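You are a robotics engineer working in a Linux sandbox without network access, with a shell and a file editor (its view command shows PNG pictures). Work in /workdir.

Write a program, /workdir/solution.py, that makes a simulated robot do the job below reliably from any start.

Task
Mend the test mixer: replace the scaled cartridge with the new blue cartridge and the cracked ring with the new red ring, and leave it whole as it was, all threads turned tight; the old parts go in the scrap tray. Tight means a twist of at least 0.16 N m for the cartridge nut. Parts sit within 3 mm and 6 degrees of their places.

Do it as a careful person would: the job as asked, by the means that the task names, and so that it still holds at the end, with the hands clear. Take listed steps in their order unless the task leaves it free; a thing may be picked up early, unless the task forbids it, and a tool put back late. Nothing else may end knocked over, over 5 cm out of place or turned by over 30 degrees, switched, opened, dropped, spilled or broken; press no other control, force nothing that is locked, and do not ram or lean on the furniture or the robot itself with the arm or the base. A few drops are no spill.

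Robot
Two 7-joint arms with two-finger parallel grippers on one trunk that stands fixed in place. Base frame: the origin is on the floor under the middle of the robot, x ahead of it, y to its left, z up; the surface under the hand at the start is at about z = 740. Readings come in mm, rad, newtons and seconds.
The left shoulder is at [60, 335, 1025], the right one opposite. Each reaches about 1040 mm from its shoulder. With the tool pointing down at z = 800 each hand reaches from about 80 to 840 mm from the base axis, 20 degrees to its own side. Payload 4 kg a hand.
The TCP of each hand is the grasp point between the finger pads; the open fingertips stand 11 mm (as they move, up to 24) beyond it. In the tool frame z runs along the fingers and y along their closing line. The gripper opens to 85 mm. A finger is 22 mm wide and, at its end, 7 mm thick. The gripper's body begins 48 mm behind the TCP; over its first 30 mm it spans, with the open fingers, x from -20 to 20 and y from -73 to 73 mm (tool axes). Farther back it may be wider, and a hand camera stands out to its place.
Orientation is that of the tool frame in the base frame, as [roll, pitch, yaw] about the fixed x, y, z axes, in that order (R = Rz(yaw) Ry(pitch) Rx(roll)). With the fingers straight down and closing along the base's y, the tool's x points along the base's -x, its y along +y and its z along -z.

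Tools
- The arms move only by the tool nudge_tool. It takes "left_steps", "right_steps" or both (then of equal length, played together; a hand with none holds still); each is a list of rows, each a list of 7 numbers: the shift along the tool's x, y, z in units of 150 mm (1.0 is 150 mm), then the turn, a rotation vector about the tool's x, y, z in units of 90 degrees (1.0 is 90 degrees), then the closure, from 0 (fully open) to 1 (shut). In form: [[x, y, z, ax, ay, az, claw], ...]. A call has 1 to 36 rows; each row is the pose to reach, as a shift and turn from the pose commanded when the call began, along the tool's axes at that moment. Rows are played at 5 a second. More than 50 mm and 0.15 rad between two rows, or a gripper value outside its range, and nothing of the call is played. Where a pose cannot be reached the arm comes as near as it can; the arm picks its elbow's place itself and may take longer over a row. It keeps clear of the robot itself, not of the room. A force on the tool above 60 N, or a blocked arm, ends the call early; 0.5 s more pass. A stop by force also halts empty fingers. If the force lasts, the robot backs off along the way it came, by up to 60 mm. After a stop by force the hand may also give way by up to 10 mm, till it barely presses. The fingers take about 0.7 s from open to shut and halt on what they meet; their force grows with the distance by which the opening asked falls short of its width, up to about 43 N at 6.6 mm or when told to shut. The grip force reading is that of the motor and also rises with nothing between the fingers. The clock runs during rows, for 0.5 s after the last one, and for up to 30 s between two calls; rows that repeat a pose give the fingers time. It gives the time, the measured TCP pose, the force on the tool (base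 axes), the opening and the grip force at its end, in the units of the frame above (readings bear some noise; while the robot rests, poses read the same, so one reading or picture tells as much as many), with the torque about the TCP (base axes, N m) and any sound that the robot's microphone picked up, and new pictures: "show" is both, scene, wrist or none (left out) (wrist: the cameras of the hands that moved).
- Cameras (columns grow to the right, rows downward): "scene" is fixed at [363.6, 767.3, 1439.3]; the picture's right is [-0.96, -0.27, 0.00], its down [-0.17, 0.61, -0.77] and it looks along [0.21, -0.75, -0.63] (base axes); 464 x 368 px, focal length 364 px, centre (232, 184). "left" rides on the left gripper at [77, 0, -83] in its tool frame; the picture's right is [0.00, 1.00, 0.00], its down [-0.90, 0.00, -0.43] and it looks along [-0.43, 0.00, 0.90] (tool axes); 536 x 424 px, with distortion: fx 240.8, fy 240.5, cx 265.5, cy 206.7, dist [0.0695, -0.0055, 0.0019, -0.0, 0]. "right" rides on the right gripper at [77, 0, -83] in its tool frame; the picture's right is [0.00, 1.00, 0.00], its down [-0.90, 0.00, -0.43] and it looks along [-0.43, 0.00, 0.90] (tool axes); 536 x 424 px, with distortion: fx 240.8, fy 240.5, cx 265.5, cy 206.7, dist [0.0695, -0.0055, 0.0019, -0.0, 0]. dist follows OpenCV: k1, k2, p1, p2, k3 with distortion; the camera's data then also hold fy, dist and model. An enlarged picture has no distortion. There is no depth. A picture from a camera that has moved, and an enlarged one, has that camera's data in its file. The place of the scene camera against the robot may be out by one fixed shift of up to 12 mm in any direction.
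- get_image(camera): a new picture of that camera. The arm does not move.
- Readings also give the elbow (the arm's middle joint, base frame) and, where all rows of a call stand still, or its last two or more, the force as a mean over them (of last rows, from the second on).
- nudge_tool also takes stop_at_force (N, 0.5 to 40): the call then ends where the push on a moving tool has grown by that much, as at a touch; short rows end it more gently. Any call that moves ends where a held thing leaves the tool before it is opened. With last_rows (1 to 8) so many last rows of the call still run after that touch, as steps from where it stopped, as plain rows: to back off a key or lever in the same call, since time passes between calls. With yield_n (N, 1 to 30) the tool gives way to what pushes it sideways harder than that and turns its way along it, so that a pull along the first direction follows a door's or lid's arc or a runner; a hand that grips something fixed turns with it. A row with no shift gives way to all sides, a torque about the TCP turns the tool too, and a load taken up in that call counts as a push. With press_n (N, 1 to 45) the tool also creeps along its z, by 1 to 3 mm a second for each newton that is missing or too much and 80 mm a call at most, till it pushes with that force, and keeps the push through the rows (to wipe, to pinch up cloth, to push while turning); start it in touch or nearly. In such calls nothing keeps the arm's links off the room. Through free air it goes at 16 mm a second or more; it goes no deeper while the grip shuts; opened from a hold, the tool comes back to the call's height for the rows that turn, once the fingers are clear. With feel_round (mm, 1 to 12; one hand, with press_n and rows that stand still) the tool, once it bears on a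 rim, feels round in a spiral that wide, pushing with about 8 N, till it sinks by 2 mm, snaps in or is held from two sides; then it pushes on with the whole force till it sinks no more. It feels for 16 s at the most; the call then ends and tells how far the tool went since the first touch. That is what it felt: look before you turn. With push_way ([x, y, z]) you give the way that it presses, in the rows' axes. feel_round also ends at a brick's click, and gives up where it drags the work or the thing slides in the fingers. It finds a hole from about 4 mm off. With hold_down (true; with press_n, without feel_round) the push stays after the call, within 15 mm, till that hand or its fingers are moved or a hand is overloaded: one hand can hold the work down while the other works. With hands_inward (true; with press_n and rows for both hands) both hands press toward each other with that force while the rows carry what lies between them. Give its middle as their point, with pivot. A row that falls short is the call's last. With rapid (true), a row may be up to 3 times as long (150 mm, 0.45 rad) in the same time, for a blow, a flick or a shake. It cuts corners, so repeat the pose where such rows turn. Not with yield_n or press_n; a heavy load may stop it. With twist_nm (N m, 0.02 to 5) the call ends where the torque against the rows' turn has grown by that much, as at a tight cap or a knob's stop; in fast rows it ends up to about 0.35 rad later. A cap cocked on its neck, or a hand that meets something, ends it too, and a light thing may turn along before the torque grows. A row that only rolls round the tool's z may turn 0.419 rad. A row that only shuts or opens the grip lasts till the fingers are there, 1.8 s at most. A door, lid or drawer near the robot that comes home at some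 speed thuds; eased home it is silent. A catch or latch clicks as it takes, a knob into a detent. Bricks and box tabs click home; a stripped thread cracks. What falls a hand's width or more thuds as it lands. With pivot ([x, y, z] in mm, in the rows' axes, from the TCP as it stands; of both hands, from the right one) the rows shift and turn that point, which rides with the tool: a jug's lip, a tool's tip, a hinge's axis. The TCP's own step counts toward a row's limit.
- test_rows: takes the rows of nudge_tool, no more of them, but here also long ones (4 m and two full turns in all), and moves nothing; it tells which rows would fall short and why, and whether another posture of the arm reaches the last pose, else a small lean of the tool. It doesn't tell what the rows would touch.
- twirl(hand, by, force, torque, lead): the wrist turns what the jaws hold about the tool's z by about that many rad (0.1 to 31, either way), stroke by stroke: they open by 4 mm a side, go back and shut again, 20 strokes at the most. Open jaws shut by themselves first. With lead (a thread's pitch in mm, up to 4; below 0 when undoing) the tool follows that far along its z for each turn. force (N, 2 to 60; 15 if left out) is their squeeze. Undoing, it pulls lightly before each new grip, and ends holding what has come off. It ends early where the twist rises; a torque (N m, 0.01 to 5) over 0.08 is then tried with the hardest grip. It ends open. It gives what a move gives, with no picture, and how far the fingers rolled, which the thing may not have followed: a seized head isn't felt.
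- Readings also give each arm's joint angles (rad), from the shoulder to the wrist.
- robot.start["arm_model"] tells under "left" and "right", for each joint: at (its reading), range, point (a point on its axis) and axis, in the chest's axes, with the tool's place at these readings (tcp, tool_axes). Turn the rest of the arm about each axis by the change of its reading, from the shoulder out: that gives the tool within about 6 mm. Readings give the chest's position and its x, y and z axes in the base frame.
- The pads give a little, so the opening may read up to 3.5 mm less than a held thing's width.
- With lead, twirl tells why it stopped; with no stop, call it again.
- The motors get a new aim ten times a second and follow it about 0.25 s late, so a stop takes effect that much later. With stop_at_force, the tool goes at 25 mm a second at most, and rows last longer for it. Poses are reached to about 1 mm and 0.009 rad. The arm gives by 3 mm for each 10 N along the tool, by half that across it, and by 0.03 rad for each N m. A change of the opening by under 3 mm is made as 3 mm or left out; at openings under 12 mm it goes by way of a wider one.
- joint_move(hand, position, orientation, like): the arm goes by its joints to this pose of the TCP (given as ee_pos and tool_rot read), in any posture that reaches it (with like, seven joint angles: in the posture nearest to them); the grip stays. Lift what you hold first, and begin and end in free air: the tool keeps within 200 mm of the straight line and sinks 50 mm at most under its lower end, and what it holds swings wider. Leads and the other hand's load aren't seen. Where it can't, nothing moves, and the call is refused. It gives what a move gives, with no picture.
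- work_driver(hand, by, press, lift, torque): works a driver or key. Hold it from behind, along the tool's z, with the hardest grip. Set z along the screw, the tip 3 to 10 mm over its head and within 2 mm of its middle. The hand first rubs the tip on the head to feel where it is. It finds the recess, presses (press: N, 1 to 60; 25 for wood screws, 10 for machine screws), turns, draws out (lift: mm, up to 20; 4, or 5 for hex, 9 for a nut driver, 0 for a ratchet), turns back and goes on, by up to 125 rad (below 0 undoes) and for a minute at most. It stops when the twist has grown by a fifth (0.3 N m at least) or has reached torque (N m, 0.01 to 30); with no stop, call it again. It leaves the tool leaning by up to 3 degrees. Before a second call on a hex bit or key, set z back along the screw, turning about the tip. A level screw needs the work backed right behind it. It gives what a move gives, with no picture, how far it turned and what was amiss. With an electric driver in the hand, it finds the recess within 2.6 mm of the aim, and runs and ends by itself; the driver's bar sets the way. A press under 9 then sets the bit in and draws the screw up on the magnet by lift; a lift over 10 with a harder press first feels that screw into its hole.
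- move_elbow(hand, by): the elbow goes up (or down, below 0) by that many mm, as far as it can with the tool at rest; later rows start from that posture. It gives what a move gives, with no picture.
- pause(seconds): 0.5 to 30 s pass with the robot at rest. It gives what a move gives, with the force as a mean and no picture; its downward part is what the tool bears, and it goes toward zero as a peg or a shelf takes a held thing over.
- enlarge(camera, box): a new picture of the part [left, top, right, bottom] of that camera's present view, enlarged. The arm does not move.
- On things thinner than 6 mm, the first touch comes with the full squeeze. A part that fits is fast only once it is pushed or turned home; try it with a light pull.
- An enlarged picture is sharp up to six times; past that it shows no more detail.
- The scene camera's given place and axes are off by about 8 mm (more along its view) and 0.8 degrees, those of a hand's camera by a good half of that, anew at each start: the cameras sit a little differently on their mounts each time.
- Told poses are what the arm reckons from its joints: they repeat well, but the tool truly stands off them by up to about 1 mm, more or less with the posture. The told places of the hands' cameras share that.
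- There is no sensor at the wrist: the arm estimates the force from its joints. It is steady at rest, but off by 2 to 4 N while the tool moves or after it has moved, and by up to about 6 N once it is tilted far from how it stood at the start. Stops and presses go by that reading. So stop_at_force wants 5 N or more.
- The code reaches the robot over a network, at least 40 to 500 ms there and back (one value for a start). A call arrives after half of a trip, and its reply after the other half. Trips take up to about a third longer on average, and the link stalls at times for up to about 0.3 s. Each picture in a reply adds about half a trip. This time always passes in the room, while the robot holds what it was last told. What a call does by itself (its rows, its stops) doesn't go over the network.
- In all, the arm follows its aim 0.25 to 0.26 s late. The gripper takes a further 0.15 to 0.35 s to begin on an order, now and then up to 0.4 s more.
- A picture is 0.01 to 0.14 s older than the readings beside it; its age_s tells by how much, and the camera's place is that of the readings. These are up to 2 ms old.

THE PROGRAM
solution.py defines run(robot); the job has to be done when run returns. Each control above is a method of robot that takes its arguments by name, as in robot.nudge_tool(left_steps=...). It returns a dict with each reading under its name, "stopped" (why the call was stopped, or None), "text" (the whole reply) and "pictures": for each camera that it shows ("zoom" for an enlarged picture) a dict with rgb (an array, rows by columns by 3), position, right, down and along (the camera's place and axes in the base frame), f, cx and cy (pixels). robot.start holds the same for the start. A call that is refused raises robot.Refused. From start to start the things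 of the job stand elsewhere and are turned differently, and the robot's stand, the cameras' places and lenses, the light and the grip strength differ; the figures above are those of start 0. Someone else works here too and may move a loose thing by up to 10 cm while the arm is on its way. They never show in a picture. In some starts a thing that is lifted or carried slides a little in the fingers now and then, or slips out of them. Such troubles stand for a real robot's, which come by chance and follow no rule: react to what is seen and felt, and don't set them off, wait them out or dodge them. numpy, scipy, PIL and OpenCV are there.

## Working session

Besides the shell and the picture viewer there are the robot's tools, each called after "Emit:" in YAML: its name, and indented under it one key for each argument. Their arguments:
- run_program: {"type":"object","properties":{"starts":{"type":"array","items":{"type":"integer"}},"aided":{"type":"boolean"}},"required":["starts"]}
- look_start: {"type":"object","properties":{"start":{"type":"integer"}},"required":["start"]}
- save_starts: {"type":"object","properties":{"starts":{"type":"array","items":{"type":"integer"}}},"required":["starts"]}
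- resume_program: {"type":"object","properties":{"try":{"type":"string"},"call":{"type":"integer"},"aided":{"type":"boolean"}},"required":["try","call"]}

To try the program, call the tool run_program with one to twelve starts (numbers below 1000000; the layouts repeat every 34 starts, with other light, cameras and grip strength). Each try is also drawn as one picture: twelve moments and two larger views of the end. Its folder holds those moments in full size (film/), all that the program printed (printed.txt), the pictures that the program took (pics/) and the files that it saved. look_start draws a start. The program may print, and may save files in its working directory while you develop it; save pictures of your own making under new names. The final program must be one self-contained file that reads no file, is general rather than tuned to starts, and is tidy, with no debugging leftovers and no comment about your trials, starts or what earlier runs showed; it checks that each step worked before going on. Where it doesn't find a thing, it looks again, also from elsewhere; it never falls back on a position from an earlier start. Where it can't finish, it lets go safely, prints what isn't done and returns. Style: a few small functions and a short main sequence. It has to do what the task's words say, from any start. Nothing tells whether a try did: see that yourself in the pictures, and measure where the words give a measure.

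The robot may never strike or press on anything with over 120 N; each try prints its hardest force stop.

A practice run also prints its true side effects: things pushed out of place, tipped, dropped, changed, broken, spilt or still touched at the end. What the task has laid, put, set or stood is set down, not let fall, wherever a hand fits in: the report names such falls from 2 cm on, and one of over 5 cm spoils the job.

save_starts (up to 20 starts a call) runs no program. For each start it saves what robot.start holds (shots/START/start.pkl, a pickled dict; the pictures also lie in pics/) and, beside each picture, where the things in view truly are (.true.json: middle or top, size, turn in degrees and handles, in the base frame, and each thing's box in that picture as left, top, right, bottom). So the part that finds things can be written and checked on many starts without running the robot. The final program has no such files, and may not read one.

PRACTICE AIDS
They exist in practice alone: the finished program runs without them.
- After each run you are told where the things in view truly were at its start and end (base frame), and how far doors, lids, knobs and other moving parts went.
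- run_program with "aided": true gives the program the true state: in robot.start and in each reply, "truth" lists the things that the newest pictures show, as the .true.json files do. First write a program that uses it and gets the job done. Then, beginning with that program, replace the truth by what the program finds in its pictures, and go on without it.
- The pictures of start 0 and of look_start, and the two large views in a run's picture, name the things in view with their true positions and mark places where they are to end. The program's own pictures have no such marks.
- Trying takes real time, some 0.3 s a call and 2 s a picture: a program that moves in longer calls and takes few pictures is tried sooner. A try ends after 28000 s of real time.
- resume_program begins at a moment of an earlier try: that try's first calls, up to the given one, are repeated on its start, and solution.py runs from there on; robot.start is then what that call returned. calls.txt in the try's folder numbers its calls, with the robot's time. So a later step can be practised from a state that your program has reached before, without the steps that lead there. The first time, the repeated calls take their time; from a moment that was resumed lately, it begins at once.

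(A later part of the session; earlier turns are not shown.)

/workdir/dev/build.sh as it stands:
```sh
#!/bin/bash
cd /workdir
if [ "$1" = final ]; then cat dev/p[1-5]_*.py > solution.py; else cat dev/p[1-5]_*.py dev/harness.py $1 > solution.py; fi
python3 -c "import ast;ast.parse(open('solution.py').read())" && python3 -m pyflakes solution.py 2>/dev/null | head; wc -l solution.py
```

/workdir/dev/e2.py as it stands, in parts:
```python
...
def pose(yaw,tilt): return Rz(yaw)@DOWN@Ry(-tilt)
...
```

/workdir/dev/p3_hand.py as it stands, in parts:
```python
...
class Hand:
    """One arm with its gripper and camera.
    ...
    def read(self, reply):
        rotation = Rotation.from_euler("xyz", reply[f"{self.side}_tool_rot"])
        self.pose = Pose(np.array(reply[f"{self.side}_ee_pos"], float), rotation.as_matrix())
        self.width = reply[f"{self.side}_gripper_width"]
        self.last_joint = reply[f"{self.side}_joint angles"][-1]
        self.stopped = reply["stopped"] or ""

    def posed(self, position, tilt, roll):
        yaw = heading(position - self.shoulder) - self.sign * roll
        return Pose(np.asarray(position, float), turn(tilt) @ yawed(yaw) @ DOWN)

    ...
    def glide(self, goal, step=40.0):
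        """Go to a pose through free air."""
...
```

```bash
cd /workdir; cut -c1-260 runs/013_start0/log.txt | head -175; tail -2 runs/013_start0/log.txt
```

```text
[  1    1.1]     nudge r 2  p [ 358.  -115.6 1179.6] F [0.  0.  0.2] Tz 0.00 w 85.2 j7 2.51 
[  2    2.3]     nudge l 2  p [ 427.1  169.3 1107.1] F [0.3 0.1 0.1] Tz 0.00 w 85.2 j7 2.60 
[  2    2.3] survey
[  3    5.3]     nudge l 11  p [ 329.4  430.4 1080.1] F [-1.3 -1.3  1. ] Tz -0.02 w 85.2 j7 2.47 
[  4    7.5]     nudge r 7  p [ 560.6 -119.7 1129.5] F [ 0.2 -0.3 -0.5] Tz -0.02 w 85.2 j7 2.74 
[  6    7.5]   see 2 r lever OK score 0.70 col 1.00 p [631.63   3.44 907.03] tilt [-0.43  0.37] yaw 179.4 moved [-1.36 -1.52  3.43] ERR [2.13 3.44 3.03] true tilt/yaw [  0. -90.] 0.4s
[  6    7.5] calibrate right
[  7   10.9]     nudge r 6  p [ 617.8   -0.7 1002.3] F [ 0.3 -1.   0.4] Tz -0.07 w 85.2 j7 2.65 
[  9   14.3]     nudge r 11  p [ 574.8  -56.6 1019.1] F [ 0.4 -0.8 -0.4] Tz -0.07 w 85.2 j7 1.62 
[ 11   18.3]     nudge r 13  p [611.5 -28.1 999.2] F [-0.6 -1.5  0.4] Tz -0.04 w 85.2 j7 0.23 
[ 13   21.1]     nudge r 7  p [ 525.5  -24.6 1008.8] F [ 1.7 -1.9 -0.5] Tz 0.15 w 85.2 j7 0.70 
[ 15   24.8]     nudge r 12  p [ 560.8  -59.8 1025.5] F [-1.2 -1.9  1.4] Tz -0.03 w 85.2 j7 1.67 
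[ 17   28.1]     nudge r 10  p [ 602.   -34.1 1034.8] F [ 0.1 -2.7  0.5] Tz 0.11 w 85.2 j7 2.46 
[ 18   28.1] calibrate left
[ 19   32.7]     nudge r 16  p [ 328.1 -430.2 1079.6] F [ 0.2 -1.2 -1. ] Tz -0.06 w 85.2 j7 2.48 
[ 20   36.8]     nudge l 16  p [616.3   8.2 999.5] F [-2.9 -0.2  1.2] Tz -0.01 w 85.2 j7 2.45 
[ 22   40.2]     nudge l 11  p [ 653.1   33.6 1045.9] F [-3.   1.3  1.6] Tz -0.05 w 85.2 j7 1.41 
[ 24   44.3]     nudge l 13  p [592.5   1.3 998.3] F [-1.7  2.9  1. ] Tz -0.16 w 85.2 j7 -0.07 
[ 26   47.1]     nudge l 7  p [ 560.    79.4 1015.3] F [-1.7 -1.2  1.4] Tz 0.15 w 85.2 j7 0.34 
[ 28   50.8]     nudge l 12  p [ 558.8   68.5 1025.7] F [-2.9 -0.5  1.3] Tz 0.02 w 85.2 j7 1.18 
[ 30   54.2]     nudge l 10  p [ 599.8   43.6 1035.1] F [-3.   0.4  0.8] Tz -0.02 w 85.2 j7 2.04 
[ 32   56.9]     nudge l 7  p [ 427.8  188.6 1060.3] F [ 0.4 -0.2  1. ] Tz -0.14 w 85.2 j7 2.45 
[ 34   56.9]   see 16 l scrap tray OK score 0.66 col 0.98 p [603.22 350.54 742.97] tilt [-0.28  0.05] yaw -109.9 moved [5.39 4.11 2.97] ERR [-3.78 -1.46  2.97] true tilt/yaw [   0. -110.] 2.0s
[ 35   62.7]     nudge l 9  p [ 719.   194.1 1057.3] F [-1.4  0.4  1.2] Tz -0.13 w 85.2 j7 2.62 
[ 37   62.7]   see 18 l blue cartridge OK score 0.69 col 0.71 p [ 758.06 -125.52  742.85] tilt [ 0.1  -0.37] yaw 2.9 moved [ 10.01 -19.79   2.85] ERR [-1.94  2.48  2.85] true tilt/yaw [  0. 128.] 0.4s
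[ 38   67.9]     nudge l 13  p [ 329.7  428.9 1080.4] F [-1.9  0.1  1.6] Tz 0.03 w 85.2 j7 2.51 
[ 39   71.4]     nudge r 13  p [ 720.1 -192.2 1057.6] F [ 1.2 -1.4 -0.4] Tz 0.01 w 85.2 j7 2.68 
[ 41   71.4]   see 20 r red ring NO score 0.00 col -1.00 p [1398.37 -569.36  740.  ] tilt [0. 0.] yaw 0.0 moved [0. 0. 0.] ERR [ 877.37 -266.36    0.  ] true tilt/yaw [   0. -178.] 0.0s
[ 42   75.4]     nudge r 9  p [ 427.  -189.5 1060.6] F [ 2.2 -1.3 -0.9] Tz -0.03 w 85.2 j7 2.61 
[ 44   75.4]   see 22 r red ring NO score 0.30 col 1.00 p [637.4  297.84 739.32] tilt [-0.07 -0.04] yaw -7.8 moved [ 6.02  1.54 -0.68] ERR [116.4  600.84  -0.68] true tilt/yaw [   0. -178.] 0.2s
[ 45   75.4]   see 23 r red ring OK score 0.83 col 1.00 p [ 522.16 -303.55  739.54] tilt [0.01 0.02] yaw -0.7 moved [ 0.9   0.21 -0.46] ERR [ 1.16 -0.55 -0.46] true tilt/yaw [   0. -178.] 0.2s
[ 46   78.4]     nudge r 2  p [ 427.4 -189.2 1060.7] F [ 2.2 -1.3 -0.8] Tz -0.02 w 85.2 j7 2.61 
[ 47   79.7]     nudge l 2  p [ 330.2  428.9 1080.4] F [-1.6  0.   1.5] Tz -0.02 w 85.2 j7 2.51 
[ 47   79.7] lay_aside lever
[ 47   79.7] take lever
[ 47   79.7]   plan lever left lean -0.00 rolls 0.83 0.83 [629.66   0.5  928.99] [629.66   0.5  928.99] 0.0s
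[ 48   82.7]     nudge r 11  p [ 330.9 -430.6 1079.8] F [ 1.5 -0.8 -1.3] Tz -0.08 w 85.2 j7 2.48 
[ 49   86.8]     nudge l 15  p [629.8   1.1 975.8] F [-1.8  0.6  0.7] Tz -0.10 w 72.5 j7 2.13 
[ 50   86.8]   see 24 l lever OK score 0.69 col 1.00 p [630.04   1.04 904.09] tilt [0.29 0.28] yaw 178.9 moved [ 0.38  0.54 -1.05] ERR [0.54 1.04 0.09] true tilt/yaw [  0. -90.] 0.4s
[ 51   89.1]     nudge l 3  p [630.7   1.3 954.8] F [-1.3  1.8  2.3] Tz 0.05 w 72.5 j7 2.10 
[ 52   90.2]     nudge l 2  p [629.5   0.9 955.1] F [-0.9  1.8  1.7] Tz 0.02 w 72.5 j7 2.10 
[ 53   91.4]     nudge l 2  p [630.8   1.1 955. ] F [-1.4  2.6  1.2] Tz 0.01 w 72.5 j7 2.11 
[ 54   94.5]     nudge l 11 {'stop_at_force': 7.0} p [629.4   1.4 927.9] F [-1.2  0.6  0.6] Tz -0.01 w 72.5 j7 2.07 
[ 55   94.5]   see 25 l lever OK score 0.75 col 1.00 p [629.68   0.98 904.44] tilt [0.35 0.34] yaw 178.7 moved [-0.36 -0.06  0.35] ERR [0.18 0.98 0.44] true tilt/yaw [  0. -90.] 0.4s
[ 56   96.5]     nudge l 2  p [629.3   0.4 927.8] F [-0.3  0.1  0.5] Tz -0.06 w 72.5 j7 2.08 
[ 57   97.8]     nudge l 2  p [629.5   0.7 928.3] F [-0.8 -0.7  0.3] Tz -0.08 w 72.5 j7 2.08 
[ 58   99.0]     nudge l 2  p [630.    2.  927.4] F [-0.3  1.   0.2] Tz -0.07 w 72.5 j7 2.08 
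[ 59  101.4]     nudge l 2  p [630.4   0.4 928.2] F [-0.2 -1.2  2.3] Tz -0.07 w 51.6 j7 2.08 
[ 60  103.0]     nudge l 4  p [630.3   1.1 951.7] F [-2.4  1.8 -1.1] Tz -0.16 w 51.6 j7 2.10 
[ 60  103.0]       TEXT left joints allow a turn about the tool's z of: [1.047, -5.411] | heard: pop
[ 60  103.0] bring_over left
[ 61  104.2]     nudge l 2  p [630.5   1.1 956.5] F [-1.6  1.5 -0.7] Tz -0.25 w 51.6 j7 2.10 
[ 62  106.7]     nudge l 8  p [419.5 160.3 956.3] F [ 0.2 -1.  -0.1] Tz -0.06 w 51.6 j7 1.91 
[ 63  108.5]     nudge l 5  p [421.3 160.2 805.4] F [-3.1  1.   0.4] Tz -0.09 w 51.6 j7 1.66 
[ 64  108.5]   see 26 l lever OK score 0.73 col 1.00 p [421.44 161.31 780.91] tilt [-1.01 -0.3 ] yaw 179.9 moved [ 0.32  1.21 -0.37] ERR [-0.05  1.7   0.91] true tilt/yaw [  1. -89.] 0.4s
[ 64  108.5] set_down left
[ 65  110.7]     nudge l 3  p [419.6 159.7 778.8] F [-1.2  2.1 -0.7] Tz 0.04 w 51.6 j7 1.62 
[ 66  113.2]     nudge l 9 {'stop_at_force': 7.0} p [420.7 158.6 763.8] F [-1.8  1.4  3.1] Tz 0.00 w 51.6 j7 1.60 STOP stopped in row 8 (left hand): the force on the tool changed by as much as was asked; the commanded pose now li
[ 66  113.2] let_go left
[ 67  114.9]     nudge l 2  p [420.8 158.5 763.8] F [-1.9  1.1  3. ] Tz 0.00 w 66.5 j7 1.60 
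[ 68  116.5]     nudge l 4  p [420.6 158.6 806.2] F [-1.6 -0.3 -0.4] Tz -0.11 w 66.5 j7 1.68 
[ 69  116.5]   see 27 l lever OK score 0.72 col 1.00 p [420.01 159.15 739.38] tilt [0.35 0.21] yaw -177.0 moved [-0.3  -0.44  0.07] ERR [-0.47  0.94 -0.62] true tilt/yaw [  0. -88.] 0.4s
[ 70  118.6]     nudge r 2  p [ 331.1 -430.4 1079.8] F [ 1.8 -1.9  0.8] Tz -0.13 w 85.2 j7 2.48 
[ 71  120.2]     nudge l 2  p [420.5 158.5 806.3] F [-1.7 -0.4 -0.2] Tz -0.10 w 79.2 j7 1.68 
[ 71  120.2] lay_aside shroud
[ 71  120.2] take shroud
[ 71  120.2]   plan shroud left lean -0.00 rolls 0.79 0.79 [629.66   0.5  892.33] [629.66   0.5  892.33] 0.1s
[ 72  122.1]     nudge l 5  p [420.6 158.5 946.1] F [-1.4  1.4 -0.1] Tz -0.14 w 76.3 j7 1.90 
[ 73  124.8]     nudge l 8  p [630.8   0.9 949.6] F [-1.9  0.6  1.6] Tz 0.00 w 76.3 j7 2.13 
[ 74  124.8]   see 28 l shroud OK score 0.61 col 1.00 p [629.45   0.92 852.16] tilt [0.45 0.26] yaw 179.4 moved [-0.21  0.42 -0.97] ERR [-0.55  0.92  0.16] true tilt/yaw [  0. -90.] 0.4s
[ 75  127.2]     nudge l 3  p [628.    0.6 929.9] F [-2.1  0.9  2.9] Tz 0.06 w 76.3 j7 2.10 
[ 76  128.3]     nudge l 2  p [630.3   0.9 930.2] F [-1.3  1.5  1.4] Tz 0.02 w 76.3 j7 2.12 
[ 77  129.6]     nudge l 2  p [629.5   1.  931.1] F [-0.2  0.5  1.5] Tz 0.00 w 76.3 j7 2.11 
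[ 78  133.6]     nudge l 16 {'stop_at_force': 7.0} p [629.7   1.1 890.9] F [-2.2  0.4  0.1] Tz -0.01 w 76.3 j7 2.08 
[ 79  133.6]   see 29 l shroud OK score 0.63 col 0.95 p [629.29   0.74 852.59] tilt [0.58 0.24] yaw 177.5 moved [-0.16 -0.19  0.43] ERR [-0.71  0.74  0.59] true tilt/yaw [  0. -90.] 0.3s
[ 80  135.7]     nudge l 2  p [629.    0.9 891.2] F [-1.3 -0.5  2.3] Tz -0.11 w 76.3 j7 2.08 
[ 81  136.9]     nudge l 2  p [629.    0.9 891.4] F [-1.2 -0.5  1.8] Tz -0.11 w 76.3 j7 2.08 
[ 82  138.1]     nudge l 2  p [629.5   0.6 891.6] F [-1.7  0.6  0.7] Tz -0.15 w 76.3 j7 2.08 
[ 83  140.3]     nudge l 2  p [629.5   0.  892. ] F [-1.3  0.9  0.8] Tz -0.16 w 55.2 j7 2.08 
[ 84  143.4]     nudge l 11  p [629.2   0.3 966.5] F [-1.6  2.3 -1. ] Tz -0.19 w 55.2 j7 2.14 
[ 84  143.4]       TEXT left joints allow a turn about the tool's z of: [0.873, -5.411] | heard: pop
[ 84  143.4] bring_over left
[ 85  144.6]     nudge l 2  p [629.2   0.7 971.5] F [-1.   1.7  0.5] Tz -0.22 w 55.2 j7 2.15 
[ 86  147.1]     nudge l 8  p [ 379.3 -100.   973.8] F [-0.2  1.2  2.1] Tz -0.11 w 55.2 j7 1.99 
[ 87  148.8]     nudge l 5  p [ 380.5 -100.9  818.6] F [-1.8  0.8  1.3] Tz -0.09 w 55.2 j7 1.85 
[ 88  148.8]   see 30 l shroud OK score 0.68 col 1.00 p [ 381.3  -100.37  779.24] tilt [-0.65  0.2 ] yaw 152.4 moved [0.26 0.67 0.48] ERR [0.3  0.63 1.24] true tilt/yaw [   1. -117.] 0.3s
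[ 88  148.8] set_down left
[ 89  151.1]     nudge l 3  p [379.8 -99.8 794.6] F [-2.5  1.   3.2] Tz -0.14 w 55.2 j7 1.87 
[ 90  153.9]     nudge l 9 {'stop_at_force': 7.0} p [ 379.2 -101.1  779.8] F [-2.1  0.9  3.6] Tz -0.04 w 55.2 j7 1.86 STOP stopped in row 9 (left hand): the force on the tool changed by as much as was asked; the commanded pose now li
[ 90  153.9] let_go left
[ 91  155.6]     nudge l 2  p [ 379.3 -101.1  779.8] F [-1.9  0.4  2.9] Tz -0.05 w 70.1 j7 1.86 
[ 92  157.4]     nudge l 5  p [ 379.7 -100.5  835.3] F [-2.5  2.6  0.3] Tz -0.22 w 70.1 j7 1.91 
[ 93  157.4]   see 31 l shroud OK score 0.66 col 1.00 p [ 379.44 -100.57  739.69] tilt [0.12 0.05] yaw 148.5 moved [-0.11 -0.05 -0.75] ERR [-0.56  0.43 -0.31] true tilt/yaw [   0. -120.] 0.3s
[ 94  159.5]     nudge r 2  p [ 331.1 -430.4 1079.8] F [ 0.  -1.9  0.3] Tz -0.06 w 85.2 j7 2.48 
[ 95  161.1]     nudge l 2  p [ 379.6 -100.5  835. ] F [-2.7  2.7  0.5] Tz -0.22 w 82.1 j7 1.91 
[ 95  161.1] scrap cracked ring
[ 95  161.1] take cracked ring
[ 95  161.1]   plan cracked ring left lean -0.00 rolls 0.79 0.71 [629.66   0.5  916.41] [611.71 374.05 772.27] 0.3s
[ 96  163.0]     nudge l 4  p [ 380.1 -101.1  915.2] F [-2.1  0.2  0.4] Tz -0.17 w 54.0 j7 1.98 
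[ 97  165.5]     nudge l 8  p [629.4   0.9 949.1] F [-1.6  0.3  0.9] Tz -0.05 w 54.0 j7 2.14 
[ 98  165.5]   see 32 l cracked ring OK score 0.69 col 1.00 p [630.36   1.9  888.2 ] tilt [-0.15  0.01] yaw 177.8 moved [ 0.7   1.4  -2.93] ERR [ 0.36  0.9  -1.8 ] true tilt/yaw [  0. -89.] 0.3s
[ 99  167.6]     nudge l 3  p [629.8   1.3 927.5] F [-1.8  0.2  2. ] Tz -0.08 w 54.0 j7 2.12 
[100  168.8]     nudge l 2  p [630.8   1.5 927.5] F [-1.9  1.5  1.6] Tz -0.10 w 54.0 j7 2.12 
[101  170.0]     nudge l 2  p [630.6   2.5 927.4] F [-0.6  0.7  2.7] Tz -0.10 w 54.0 j7 2.12 
[102  172.0]     nudge l 6 {'stop_at_force': 7.0} p [629.7   1.8 913.1] F [-1.6  2.1  1.1] Tz -0.03 w 54.0 j7 2.10 
[103  172.0]   see 33 l cracked ring OK score 0.65 col 1.00 p [630.91   1.98 888.11] tilt [-0.28 -0.04] yaw 174.8 moved [ 0.54  0.08 -0.09] ERR [ 0.91  0.98 -1.89] true tilt/yaw [  0. -89.] 0.3s
[104  174.0]     nudge l 2  p [631.6   2.1 914.1] F [-1.   1.8  0.9] Tz -0.09 w 54.0 j7 2.09 
[105  175.2]     nudge l 2  p [630.6   1.9 913.2] F [-0.9  1.   1.9] Tz -0.04 w 54.0 j7 2.10 
[106  176.4]     nudge l 2  p [630.8   1.6 914.3] F [-1.   1.2  1.6] Tz -0.05 w 54.0 j7 2.09 
[107  178.3]     nudge l 2  p [630.7   1.6 914.4] F [-1.   0.8  1.3] Tz -0.07 w 32.4 j7 2.09 
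[108  180.3]     nudge l 6  p [631.1   2.  949.9] F [0.7 1.  0. ] Tz -0.35 w 32.4 j7 2.13 
[108  180.3] bring_over left
[109  181.6]     nudge l 2  p [630.8   2.2 958. ] F [-2.4  0.9  0.5] Tz -0.21 w 32.4 j7 2.14 
[110  184.6]     nudge l 10  p [595.9 327.4 958.6] F [-1.4  0.   1.9] Tz -0.16 w 32.4 j7 1.91 
[111  186.4]     nudge l 5  p [595.2 325.9 832.7] F [-2.1  0.4  0.8] Tz -0.09 w 32.4 j7 1.81 
[112  186.4]   see 34 l cracked ring OK score 0.67 col 1.00 p [594.37 326.76 807.42] tilt [-0.72 -0.49] yaw -150.3 moved [-0.88  0.69  0.92] ERR [-0.63  1.76 -1.58] true tilt/yaw [  1. -54.] 0.2s
[113  186.4]   see 35 l scrap tray OK score 0.57 col 1.00 p [605.   350.95 741.96] tilt [-0.48 -0.13] yaw -109.8 moved [ 1.78  0.41 -1.01] ERR [-2.   -1.05  1.96] true tilt/yaw [   0. -110.] 0.3s
[113  186.4] set_down left
[114  189.7]     nudge l 5  p [595.5 326.6 787.3] F [0.  0.7 1. ] Tz 0.06 w 32.4 j7 1.79 
[115  192.3]     nudge l 9 {'stop_at_force': 7.0} p [596.4 326.5 768.3] F [-2.5  2.1  5.8] Tz 0.07 w 32.4 j7 1.78 
[116  193.3]     nudge l 1 {'stop_at_force': 7.0} p [596.5 326.4 768.2] F [-2.8  2.9  8.6] Tz 0.08 w 32.4 j7 1.78 
[116  193.3] let_go left
[117  195.4]     nudge l 2  p [596.5 325.8 768.3] F [-1.8  1.9  2.2] Tz 0.03 w 48.5 j7 1.78 
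[118  196.8]     nudge l 3  p [596.1 326.1 794.2] F [-1.7  1.3  1.8] Tz -0.25 w 48.5 j7 1.80 
[119  196.8]   see 36 l cracked ring OK score 0.80 col 1.00 p [595.71 326.45 742.43] tilt [-0.27 -0.04] yaw -148.7 moved [ 0.24 -0.6  -0.49] ERR [-0.29  1.45 -1.57] true tilt/yaw [  0. -53.] 0.3s
[120  198.9]     nudge r 2  p [ 331.1 -430.4 1079.8] F [-0.5  0.1 -1.1] Tz -0.10 w 85.2 j7 2.48 
[121  200.5]     nudge l 2  p [596.  326.1 794. ] F [-1.9  1.4  1.9] Tz -0.24 w 60.5 j7 1.80 
[121  200.5] lay_aside cartridge nut
[121  200.5] take cartridge nut
[121  200.5]   plan cartridge nut left lean -0.00 rolls 0.79 0.79 [629.66   0.5  888.45] [629.66   0.5  888.45] 0.0s
[122  202.4]     nudge l 5  p [595.2 327.  952.2] F [-1.1  1.3  2.3] Tz -0.06 w 69.1 j7 1.91 
[123  205.4]     nudge l 10  p [628.5   0.1 951.8] F [-1.4  0.4  1.5] Tz -0.10 w 69.1 j7 2.13 
[124  206.6]     nudge l 2  p [629.3   0.2 937.2] F [-0.6  0.9  1. ] Tz -0.22 w 69.1 j7 2.13 
[125  206.6]   see 37 l cartridge nut OK score 0.61 col 1.00 p [629.34   0.77 854.77] tilt [ 0.23 -0.07] yaw -180.0 moved [-0.32  0.26 -0.36] ERR [-0.66  0.77  0.77] true tilt/yaw [  0. -90.] 0.3s
[126  208.8]     nudge l 3  p [629.5   1.  918.3] F [-1.3  0.4  2.1] Tz 0.06 w 69.1 j7 2.11 
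[127  210.0]     nudge l 2  p [629.3   1.1 918.6] F [-0.3 -0.6  1.4] Tz 0.01 w 69.1 j7 2.10 
[128  211.2]     nudge l 2  p [629.3   0.7 917.4] F [-0.1  1.2  2.1] Tz 0.00 w 69.1 j7 2.11 
[129  214.4]     nudge l 12 {'stop_at_force': 7.0} p [629.7   0.7 888. ] F [-1.1  1.5  1.2] Tz 0.07 w 69.1 j7 2.09 
[130  214.4]   see 38 l cartridge nut OK score 0.65 col 0.95 p [629.34   0.83 854.89] tilt [0.24 0.11] yaw -179.3 moved [0.   0.06 0.12] ERR [-0.66  0.83  0.89] true tilt/yaw [  0. -90.] 0.3s
[131  216.4]     nudge l 2  p [629.5   0.6 888.4] F [-1.4  2.   1.6] Tz 0.02 w 69.1 j7 2.08 
[132  217.7]     nudge l 2  p [629.4   0.8 887.9] F [-1.9  1.   1.8] Tz 0.08 w 69.1 j7 2.09 
[133  218.9]     nudge l 2  p [629.3   0.9 888. ] F [-1.8  1.3  1.8] Tz 0.08 w 69.1 j7 2.09 
[134  221.2]     nudge l 2  p [629.3  -0.  889.3] F [-0.5 -0.3  1.9] Tz -0.32 w 48.0 j7 2.08 
[134  221.2] unscrew left
[135  287.2]     twirl l  {'by': -28.0, 'force': 40, 'lead': -1.5, 'torque': 1.0} p [630.1   0.3 893.3] F [-1.   1.4  0.7] Tz -0.03 w 72.5 j7 -2.73 
[135  287.2]       TEXT fingers rolled: -14.661 | strokes: 5
[136  368.1]     twirl l  {'by': -28.0, 'force': 40, 'lead': -1.5, 'torque': 1.0} p [629.9   0.  897.7] F [-1.9  1.2  1.2] Tz -0.12 w 71.3 j7 -2.71 
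[136  368.1]       TEXT fingers rolled: -12.566 | strokes: 5
[137  433.5]     twirl l  {'by': -28.0, 'force': 40, 'lead': -1.5, 'torque': 1.0} p [632.2  -2.2 901.2] F [-3.7  0.6  1.3] Tz -0.17 w 71.5 j7 -2.70 
[137  433.5]       TEXT fingers rolled: -9.425 | strokes: 4
[138  506.6]     twirl l  {'by': -28.0, 'force': 40, 'lead': -1.5, 'torque': 1.0} p [629.4   0.1 903.5] F [1.  1.3 1.5] Tz -0.13 w 72.0 j7 -1.04 
[138  506.6]       TEXT fingers rolled: -7.662 | strokes: 5
[138  506.6] TROUBLE the cartridge nut does not come off
[139  507.9]     nudge r 2  p [ 331.1 -430.4 1079.8] F [ 0.3 -1.5 -0.2] Tz -0.15 w 85.2 j7 2.48 
[140  509.5]     nudge l 2  p [629.4   0.1 903.5] F [1.  1.2 1.4] Tz -0.13 w 84.0 j7 -1.04 
[140  509.5] lay_aside cartridge nut
[140  509.5] take cartridge nut
[140  509.5]   plan cartridge nut right lean -0.00 rolls 0.78 0.78 [629.48   0.9  888.08] [629.48   0.9  888.08] 0.0s
[141  511.0]     nudge l 3  p [629.   -0.  943.8] F [-3.7  0.6  2.4] Tz -0.01 w 84.0 j7 -1.04 
[142  516.2]     nudge l 22  p [ 365.6  377.7 1063.6] F [-1.  -1.3 -0.4] Tz -0.09 w 84.0 j7 2.03 
[143  517.9]     nudge l 4  p [ 330.2  430.5 1080.1] F [-0.8  0.7  0.7] Tz -0.19 w 84.0 j7 2.47 
[144  522.0]     nudge r 15  p [628.7   1.5 943.4] F [ 0.1 -1.  -0.9] Tz -0.08 w 69.1 j7 2.24 
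[145  523.2]     nudge r 2  p [630.1   0.3 937.7] F [-0.4 -0.2 -0.8] Tz -0.12 w 69.1 j7 2.24 
[146  523.2]   see 39 r cartridge nut OK score 0.65 col 1.00 p [630.21   0.32 859.75] tilt [0.81 0.2 ] yaw -175.1 moved [ 0.87 -0.51  4.98] ERR [0.21 0.32 0.75] true tilt/yaw [ 0. 34.] 0.3s
[147  525.1]     nudge r 2  p [630.    0.4 923.4] F [ 0.5 -1.   0.2] Tz -0.04 w 69.1 j7 2.23 
[148  526.3]     nudge r 2  p [630.9   0.8 922.5] F [-0.8 -1.6  0.3] Tz -0.08 w 69.1 j7 2.23 
[149  527.5]     nudge r 2  p [630.    0.6 923.6] F [-0.2 -1.4 -0.1] Tz -0.07 w 69.1 j7 2.23 
[150  530.9]     nudge r 13 {'stop_at_force': 7.0} p [630.1  -0.1 892.4] F [ 0.2 -1.3  1.3] Tz -0.10 w 69.1 j7 2.22 
[151  530.9]   see 40 r cartridge nut OK score 0.61 col 1.00 p [629.74   0.16 859.93] tilt [1.05 0.33] yaw -173.7 moved [-0.47 -0.16  0.18] ERR [-0.26  0.16  0.93] true tilt/yaw [ 0. 34.] 0.2s
[152  532.8]     nudge r 2  p [630.    0.4 893.7] F [-0.2 -1.7 -1.2] Tz -0.09 w 69.1 j7 2.21 
[153  534.0]     nudge r 2  p [629.9  -0.2 893.2] F [ 0.5  0.1 -1.1] Tz -0.10 w 69.1 j7 2.22 
[154  535.3]     nudge r 2  p [630.1   0.7 893.2] F [ 0.5 -0.3 -1.2] Tz -0.14 w 69.1 j7 2.21 
[155  537.6]     nudge r 2  p [629.8   0.5 892.9] F [ 0.1  0.  -2. ] Tz -0.07 w 48.5 j7 2.21 
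[155  537.6] unscrew right
[156  620.5]     twirl r  {'by': -28.0, 'force': 40, 'lead': -1.5, 'torque': 1.0} p [628.7  -0.1 895.6] F [ 1.1 -1.7 -2. ] Tz -0.04 w 72.5 j7 2.67 
[216 1643.0]     nudge l 2  p [ 330.2  430.6 1080.2] F [-1.2 -0.3  1.5] Tz -0.15 w 84.0 j7 2.47 
[216 1643.0] END errors [-2.25  0.24  3.1   0.32 -0.05  0.04] [-1.51 -0.04 -3.55  0.24  0.11 -0.42] body [629.66   0.5  853.13] real 2162 s pics 46
```

```bash
cd /workdir; cat > dev/x1.py <<'E'


def run(robot):
    f=open("log.txt","w")
    h=Hand(robot,"left")
    h.glide(h.posed([630,20,1000],np.zeros(3),0.8))
    cmd=np.zeros(3); p0=None
    def go(d,n=1,hold=1,tag=""):
        nonlocal cmd
        d=np.array(d,float); t=h.pose.R.T@d
        rows=[[*(t*k/n/150).tolist(),0,0,0,0] for k in range(1,n+1)]; rows+=[rows[-1]]*hold
        r=robot.nudge_tool(left_steps=rows); h.read(r); cmd=cmd+d
        print(tag,d,n,hold,"err",h.pose.p-p0-cmd,"rot",np.round(1000*Rotation.from_matrix(h.pose.R@R0.T).as_rotvec()),"t",r["clock"],file=f)
        return r
    p0=np.array([630,20,1000.]); R0=h.pose.R
    r=go([0,0,0]); print(r["text"][:1500],list(r.keys()),file=f)
    for k in range(2): go([0,0,0],hold=3)
    for k in range(5): go([0.3,0,0])
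    for k in range(5): go([-0.3,0,0])
    for k in range(4): go([0,0.5,0])
    for k in range(4): go([0,-0.5,0],hold=6)
    for k in range(3):
        go([0,0,15],tag="up"); go([0,0,-15],n=6,tag="dn")
    for k in range(3):
        go([0,0,15],tag="up"); go([0,0,-15],n=6,hold=8,tag="dn")
    for k in range(8): go([0,0,-2],hold=0,tag="step")
E
dev/build.sh dev/x1.py
```

```text
1120 solution.py
```

Emit:
run_program:
  starts: [0]
  aided: true

```text
start 0: the program ran to its end; ended at 65 s after 42 calls; force stops 0; side effects: none; picture: runs/014_start0/film.png
truly, at the start (base frame, mm): blue cartridge middle [760.0, -128.0, 774.0], turned 128.0 degrees; red ring middle [521.0, -303.0, 745.0], turned -178.0 degrees; tap shroud middle [630.0, 0.0, 878.0], turned -90.0 degrees; mixer lever middle [595.0, 0.0, 916.0], turned -90.0 degrees; scrap tray top [607.0, 352.0, 744.0], turned -110.0 degrees; scrap tray middle [607.0, 352.0, 757.0], turned -110.0 degrees
truly, at the end (base frame, mm): blue cartridge middle [760.0, -128.0, 774.0], turned 128.0 degrees; red ring middle [521.0, -303.0, 745.0], turned -178.0 degrees; tap shroud middle [630.0, 0.0, 878.0], turned -90.0 degrees; mixer lever middle [595.0, 0.0, 916.0], turned -90.0 degrees; scrap tray top [607.0, 352.0, 744.0], turned -110.0 degrees; leaflet middle [935.0, -155.0, 873.0], turned -94.0 degrees; scrap tray middle [607.0, 352.0, 757.0], turned -110.0 degrees
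```

```bash
cd /workdir; cut -c1-700 runs/014_start0/log.txt
```

```text
 [0. 0. 0.] 1 1 err [-0.3  0.3 -0.5] rot [-2. -1.  0.] t 3.5
clock: 3.5
left_ee_pos: [629.7, 20.3, 999.5]
left_tool_rot: [-3.138, -0.001, -2.845]
left_wrist_force: [-1.0, 3.5, 1.8]
left_mean force: [-0.88, 3.63, 1.83]
left_ft_torque: [-0.42, -0.17, -0.12]
left_gripper_width: 85.2
left_grip_force: 0.1
left_joint angles: [0.394, 0.949, -0.412, 0.545, 0.33, 1.681, 2.239]
left_elbow: [377.0, 204.1, 1272.0]
right_ee_pos: [358.1, -115.6, 1179.6]
right_tool_rot: [-3.142, 0.002, -3.14]
right_wrist_force: [0.8, -1.2, 0.2]
right_mean force: [0.69, -1.18, 0.22]
right_ft_torque: [0.24, 0.01, 0.05]
right_gripper_width: 85.2
right_grip_force: 0.1
right_joint angles: [0.564, 0.134, -0.068, 1.286, 0.01, 1.719, 2.513]
right_elbow: [110.1, -304.9, 1442.0]
left joints allow a turn about the tool's z of: [0.873, -5.585]
chest position: [0.0, -0.1, 1024.7]
chest axes: [[1.0, 0.0, 0.0], [0.0, 1.0, 0.0], [0.0, 0.0, 1.0]] ['stopped', 'text', 'clock', 'left_ee_pos', 'left_tool_rot', 'left_wrist_force', 'left_mean force', 'left_ft_torque', 'left_gripper_width', 'left_grip_force', 'left_joint angles', 'left_elbow', 'right_ee_pos', 'right_tool_rot', 'right_wrist_force', 'right_mean force', 'right_ft_torque', 'right_gripper_width', 'right_grip_force', 'right_joint angles', 'right_elbow', "left joints allow a turn about the tool's z of", 'chest position', 'chest axes', 'truth', 'pictures']
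 [0. 0. 0.] 1 3 err [-0.3  0.3 -0.6] rot [-2. -1.  0.] t 5.1
 [0. 0. 0.] 1 3 err [-0.3  0.3 -0.6] rot [-2. -1.  0.] t 6.7
 [0.3 0.  0. ] 1 1 err [-0.   0.4 -0.5] rot [-2. -1.  0.] t 7.9
 [0.3 0.  0. ] 1 1 err [-0.3  0.4 -0.3] rot [-2. -1.  0.] t 9.2
 [0.3 0.  0. ] 1 1 err [ 0.4  0.6 -0.3] rot [-2. -1.  0.] t 10.4
 [0.3 0.  0. ] 1 1 err [ 0.   0.6 -0.2] rot [-2. -1.  0.] t 11.6
 [0.3 0.  0. ] 1 1 err [-0.2  0.6 -0.2] rot [-2. -1.  0.] t 12.8
 [-0.3  0.   0. ] 1 1 err [ 0.   0.6 -0.2] rot [-2. -1.  0.] t 14.0
 [-0.3  0.   0. ] 1 1 err [ 0.3  0.6 -0.2] rot [-2. -1.  0.] t 15.2
 [-0.3  0.   0. ] 1 1 err [ 0.7  0.6 -0.2] rot [-2. -1.  0.] t 16.5
 [-0.3  0.   0. ] 1 1 err [0.2 0.5 0. ] rot [-2. -1.  0.] t 17.7
 [-0.3  0.   0. ] 1 1 err [ 0.5  0.5 -0.1] rot [-2. -1.  0.] t 19.0
 [0.  0.5 0. ] 1 1 err [ 0.5  0.  -0.1] rot [-2. -1.  0.] t 20.2
 [0.  0.5 0. ] 1 1 err [ 0.   0.5 -0.1] rot [-2. -1.  0.] t 21.4
 [0.  0.5 0. ] 1 1 err [ 0.   0.  -0.2] rot [-2. -1.  0.] t 22.6
 [0.  0.5 0. ] 1 1 err [-0.1  0.6  0. ] rot [-2. -1.  0.] t 23.8
 [ 0.  -0.5  0. ] 1 6 err [ 0.   0.  -0.1] rot [-2. -1.  0.] t 26.0
 [ 0.  -0.5  0. ] 1 6 err [-0.1  0.5 -0.1] rot [-2. -1.  0.] t 28.2
 [ 0.  -0.5  0. ] 1 6 err [ 0.1 -0.2 -0.3] rot [-2. -1.  0.] t 30.4
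 [ 0.  -0.5  0. ] 1 6 err [ 0.1  0.3 -0.3] rot [-2. -1.  0.] t 32.6
up [ 0.  0. 15.] 1 1 err [-0.6  0.5 -0.6] rot [-2. -1.  0.] t 33.7
dn [  0.   0. -15.] 6 1 err [ 0.1  0.5 -0.1] rot [-2. -1.  0.] t 35.9
up [ 0.  0. 15.] 1 1 err [0.3 0.2 0. ] rot [-2. -1.  0.] t 37.2
dn [  0.   0. -15.] 6 1 err [ 0.5  0.2 -0.5] rot [-2. -1.  0.] t 39.4
up [ 0.  0. 15.] 1 1 err [ 0.1  0.5 -0.6] rot [-2. -1.  0.] t 40.6
dn [  0.   0. -15.] 6 1 err [ 0.2  0.4 -0.1] rot [-2. -1.  0.] t 42.8
up [ 0.  0. 15.] 1 1 err [0.2 0.5 0. ] rot [-2. -1.  0.] t 44.0
dn [  0.   0. -15.] 6 8 err [ 0.5  0.6 -0.6] rot [-2. -1.  0.] t 47.6
up [ 0.  0. 15.] 1 1 err [-0.3  0.5  0.2] rot [-2. -1.  0.] t 48.8
dn [  0.   0. -15.] 6 8 err [-0.1  0.3 -0.3] rot [-2. -1.  0.] t 52.4
up [ 0.  0. 15.] 1 1 err [-0.2  0.5 -0.1] rot [-2. -1.  0.] t 53.6
dn [  0.   0. -15.] 6 8 err [0.1 0.5 0.4] rot [-2. -1.  0.] t 57.2
step [ 0.  0. -2.] 1 0 err [0.  0.6 0. ] rot [-2. -1.  0.] t 58.2
step [ 0.  0. -2.] 1 0 err [ 0.   0.4 -0.3] rot [-2. -1.  0.] t 59.2
step [ 0.  0. -2.] 1 0 err [ 0.   0.7 -0.4] rot [-2. -1.  0.] t 60.2
step [ 0.  0. -2.] 1 0 err [ 0.   0.6 -0.4] rot [-2. -1.  0.] t 61.2
step [ 0.  0. -2.] 1 0 err [-0.1  0.6 -0.6] rot [-2. -1.  0.] t 62.2
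step [ 0.  0. -2.] 1 0 err [-0.1  0.5 -0.5] rot [-2. -1.  0.] t 63.3
step [ 0.  0. -2.] 1 0 err [ 0.1  0.3 -0.1] rot [-2. -1.  0.] t 64.3
step [ 0.  0. -2.] 1 0 err [ 0.   0.5 -0.4] rot [-2. -1.  0.] t 65.3
```

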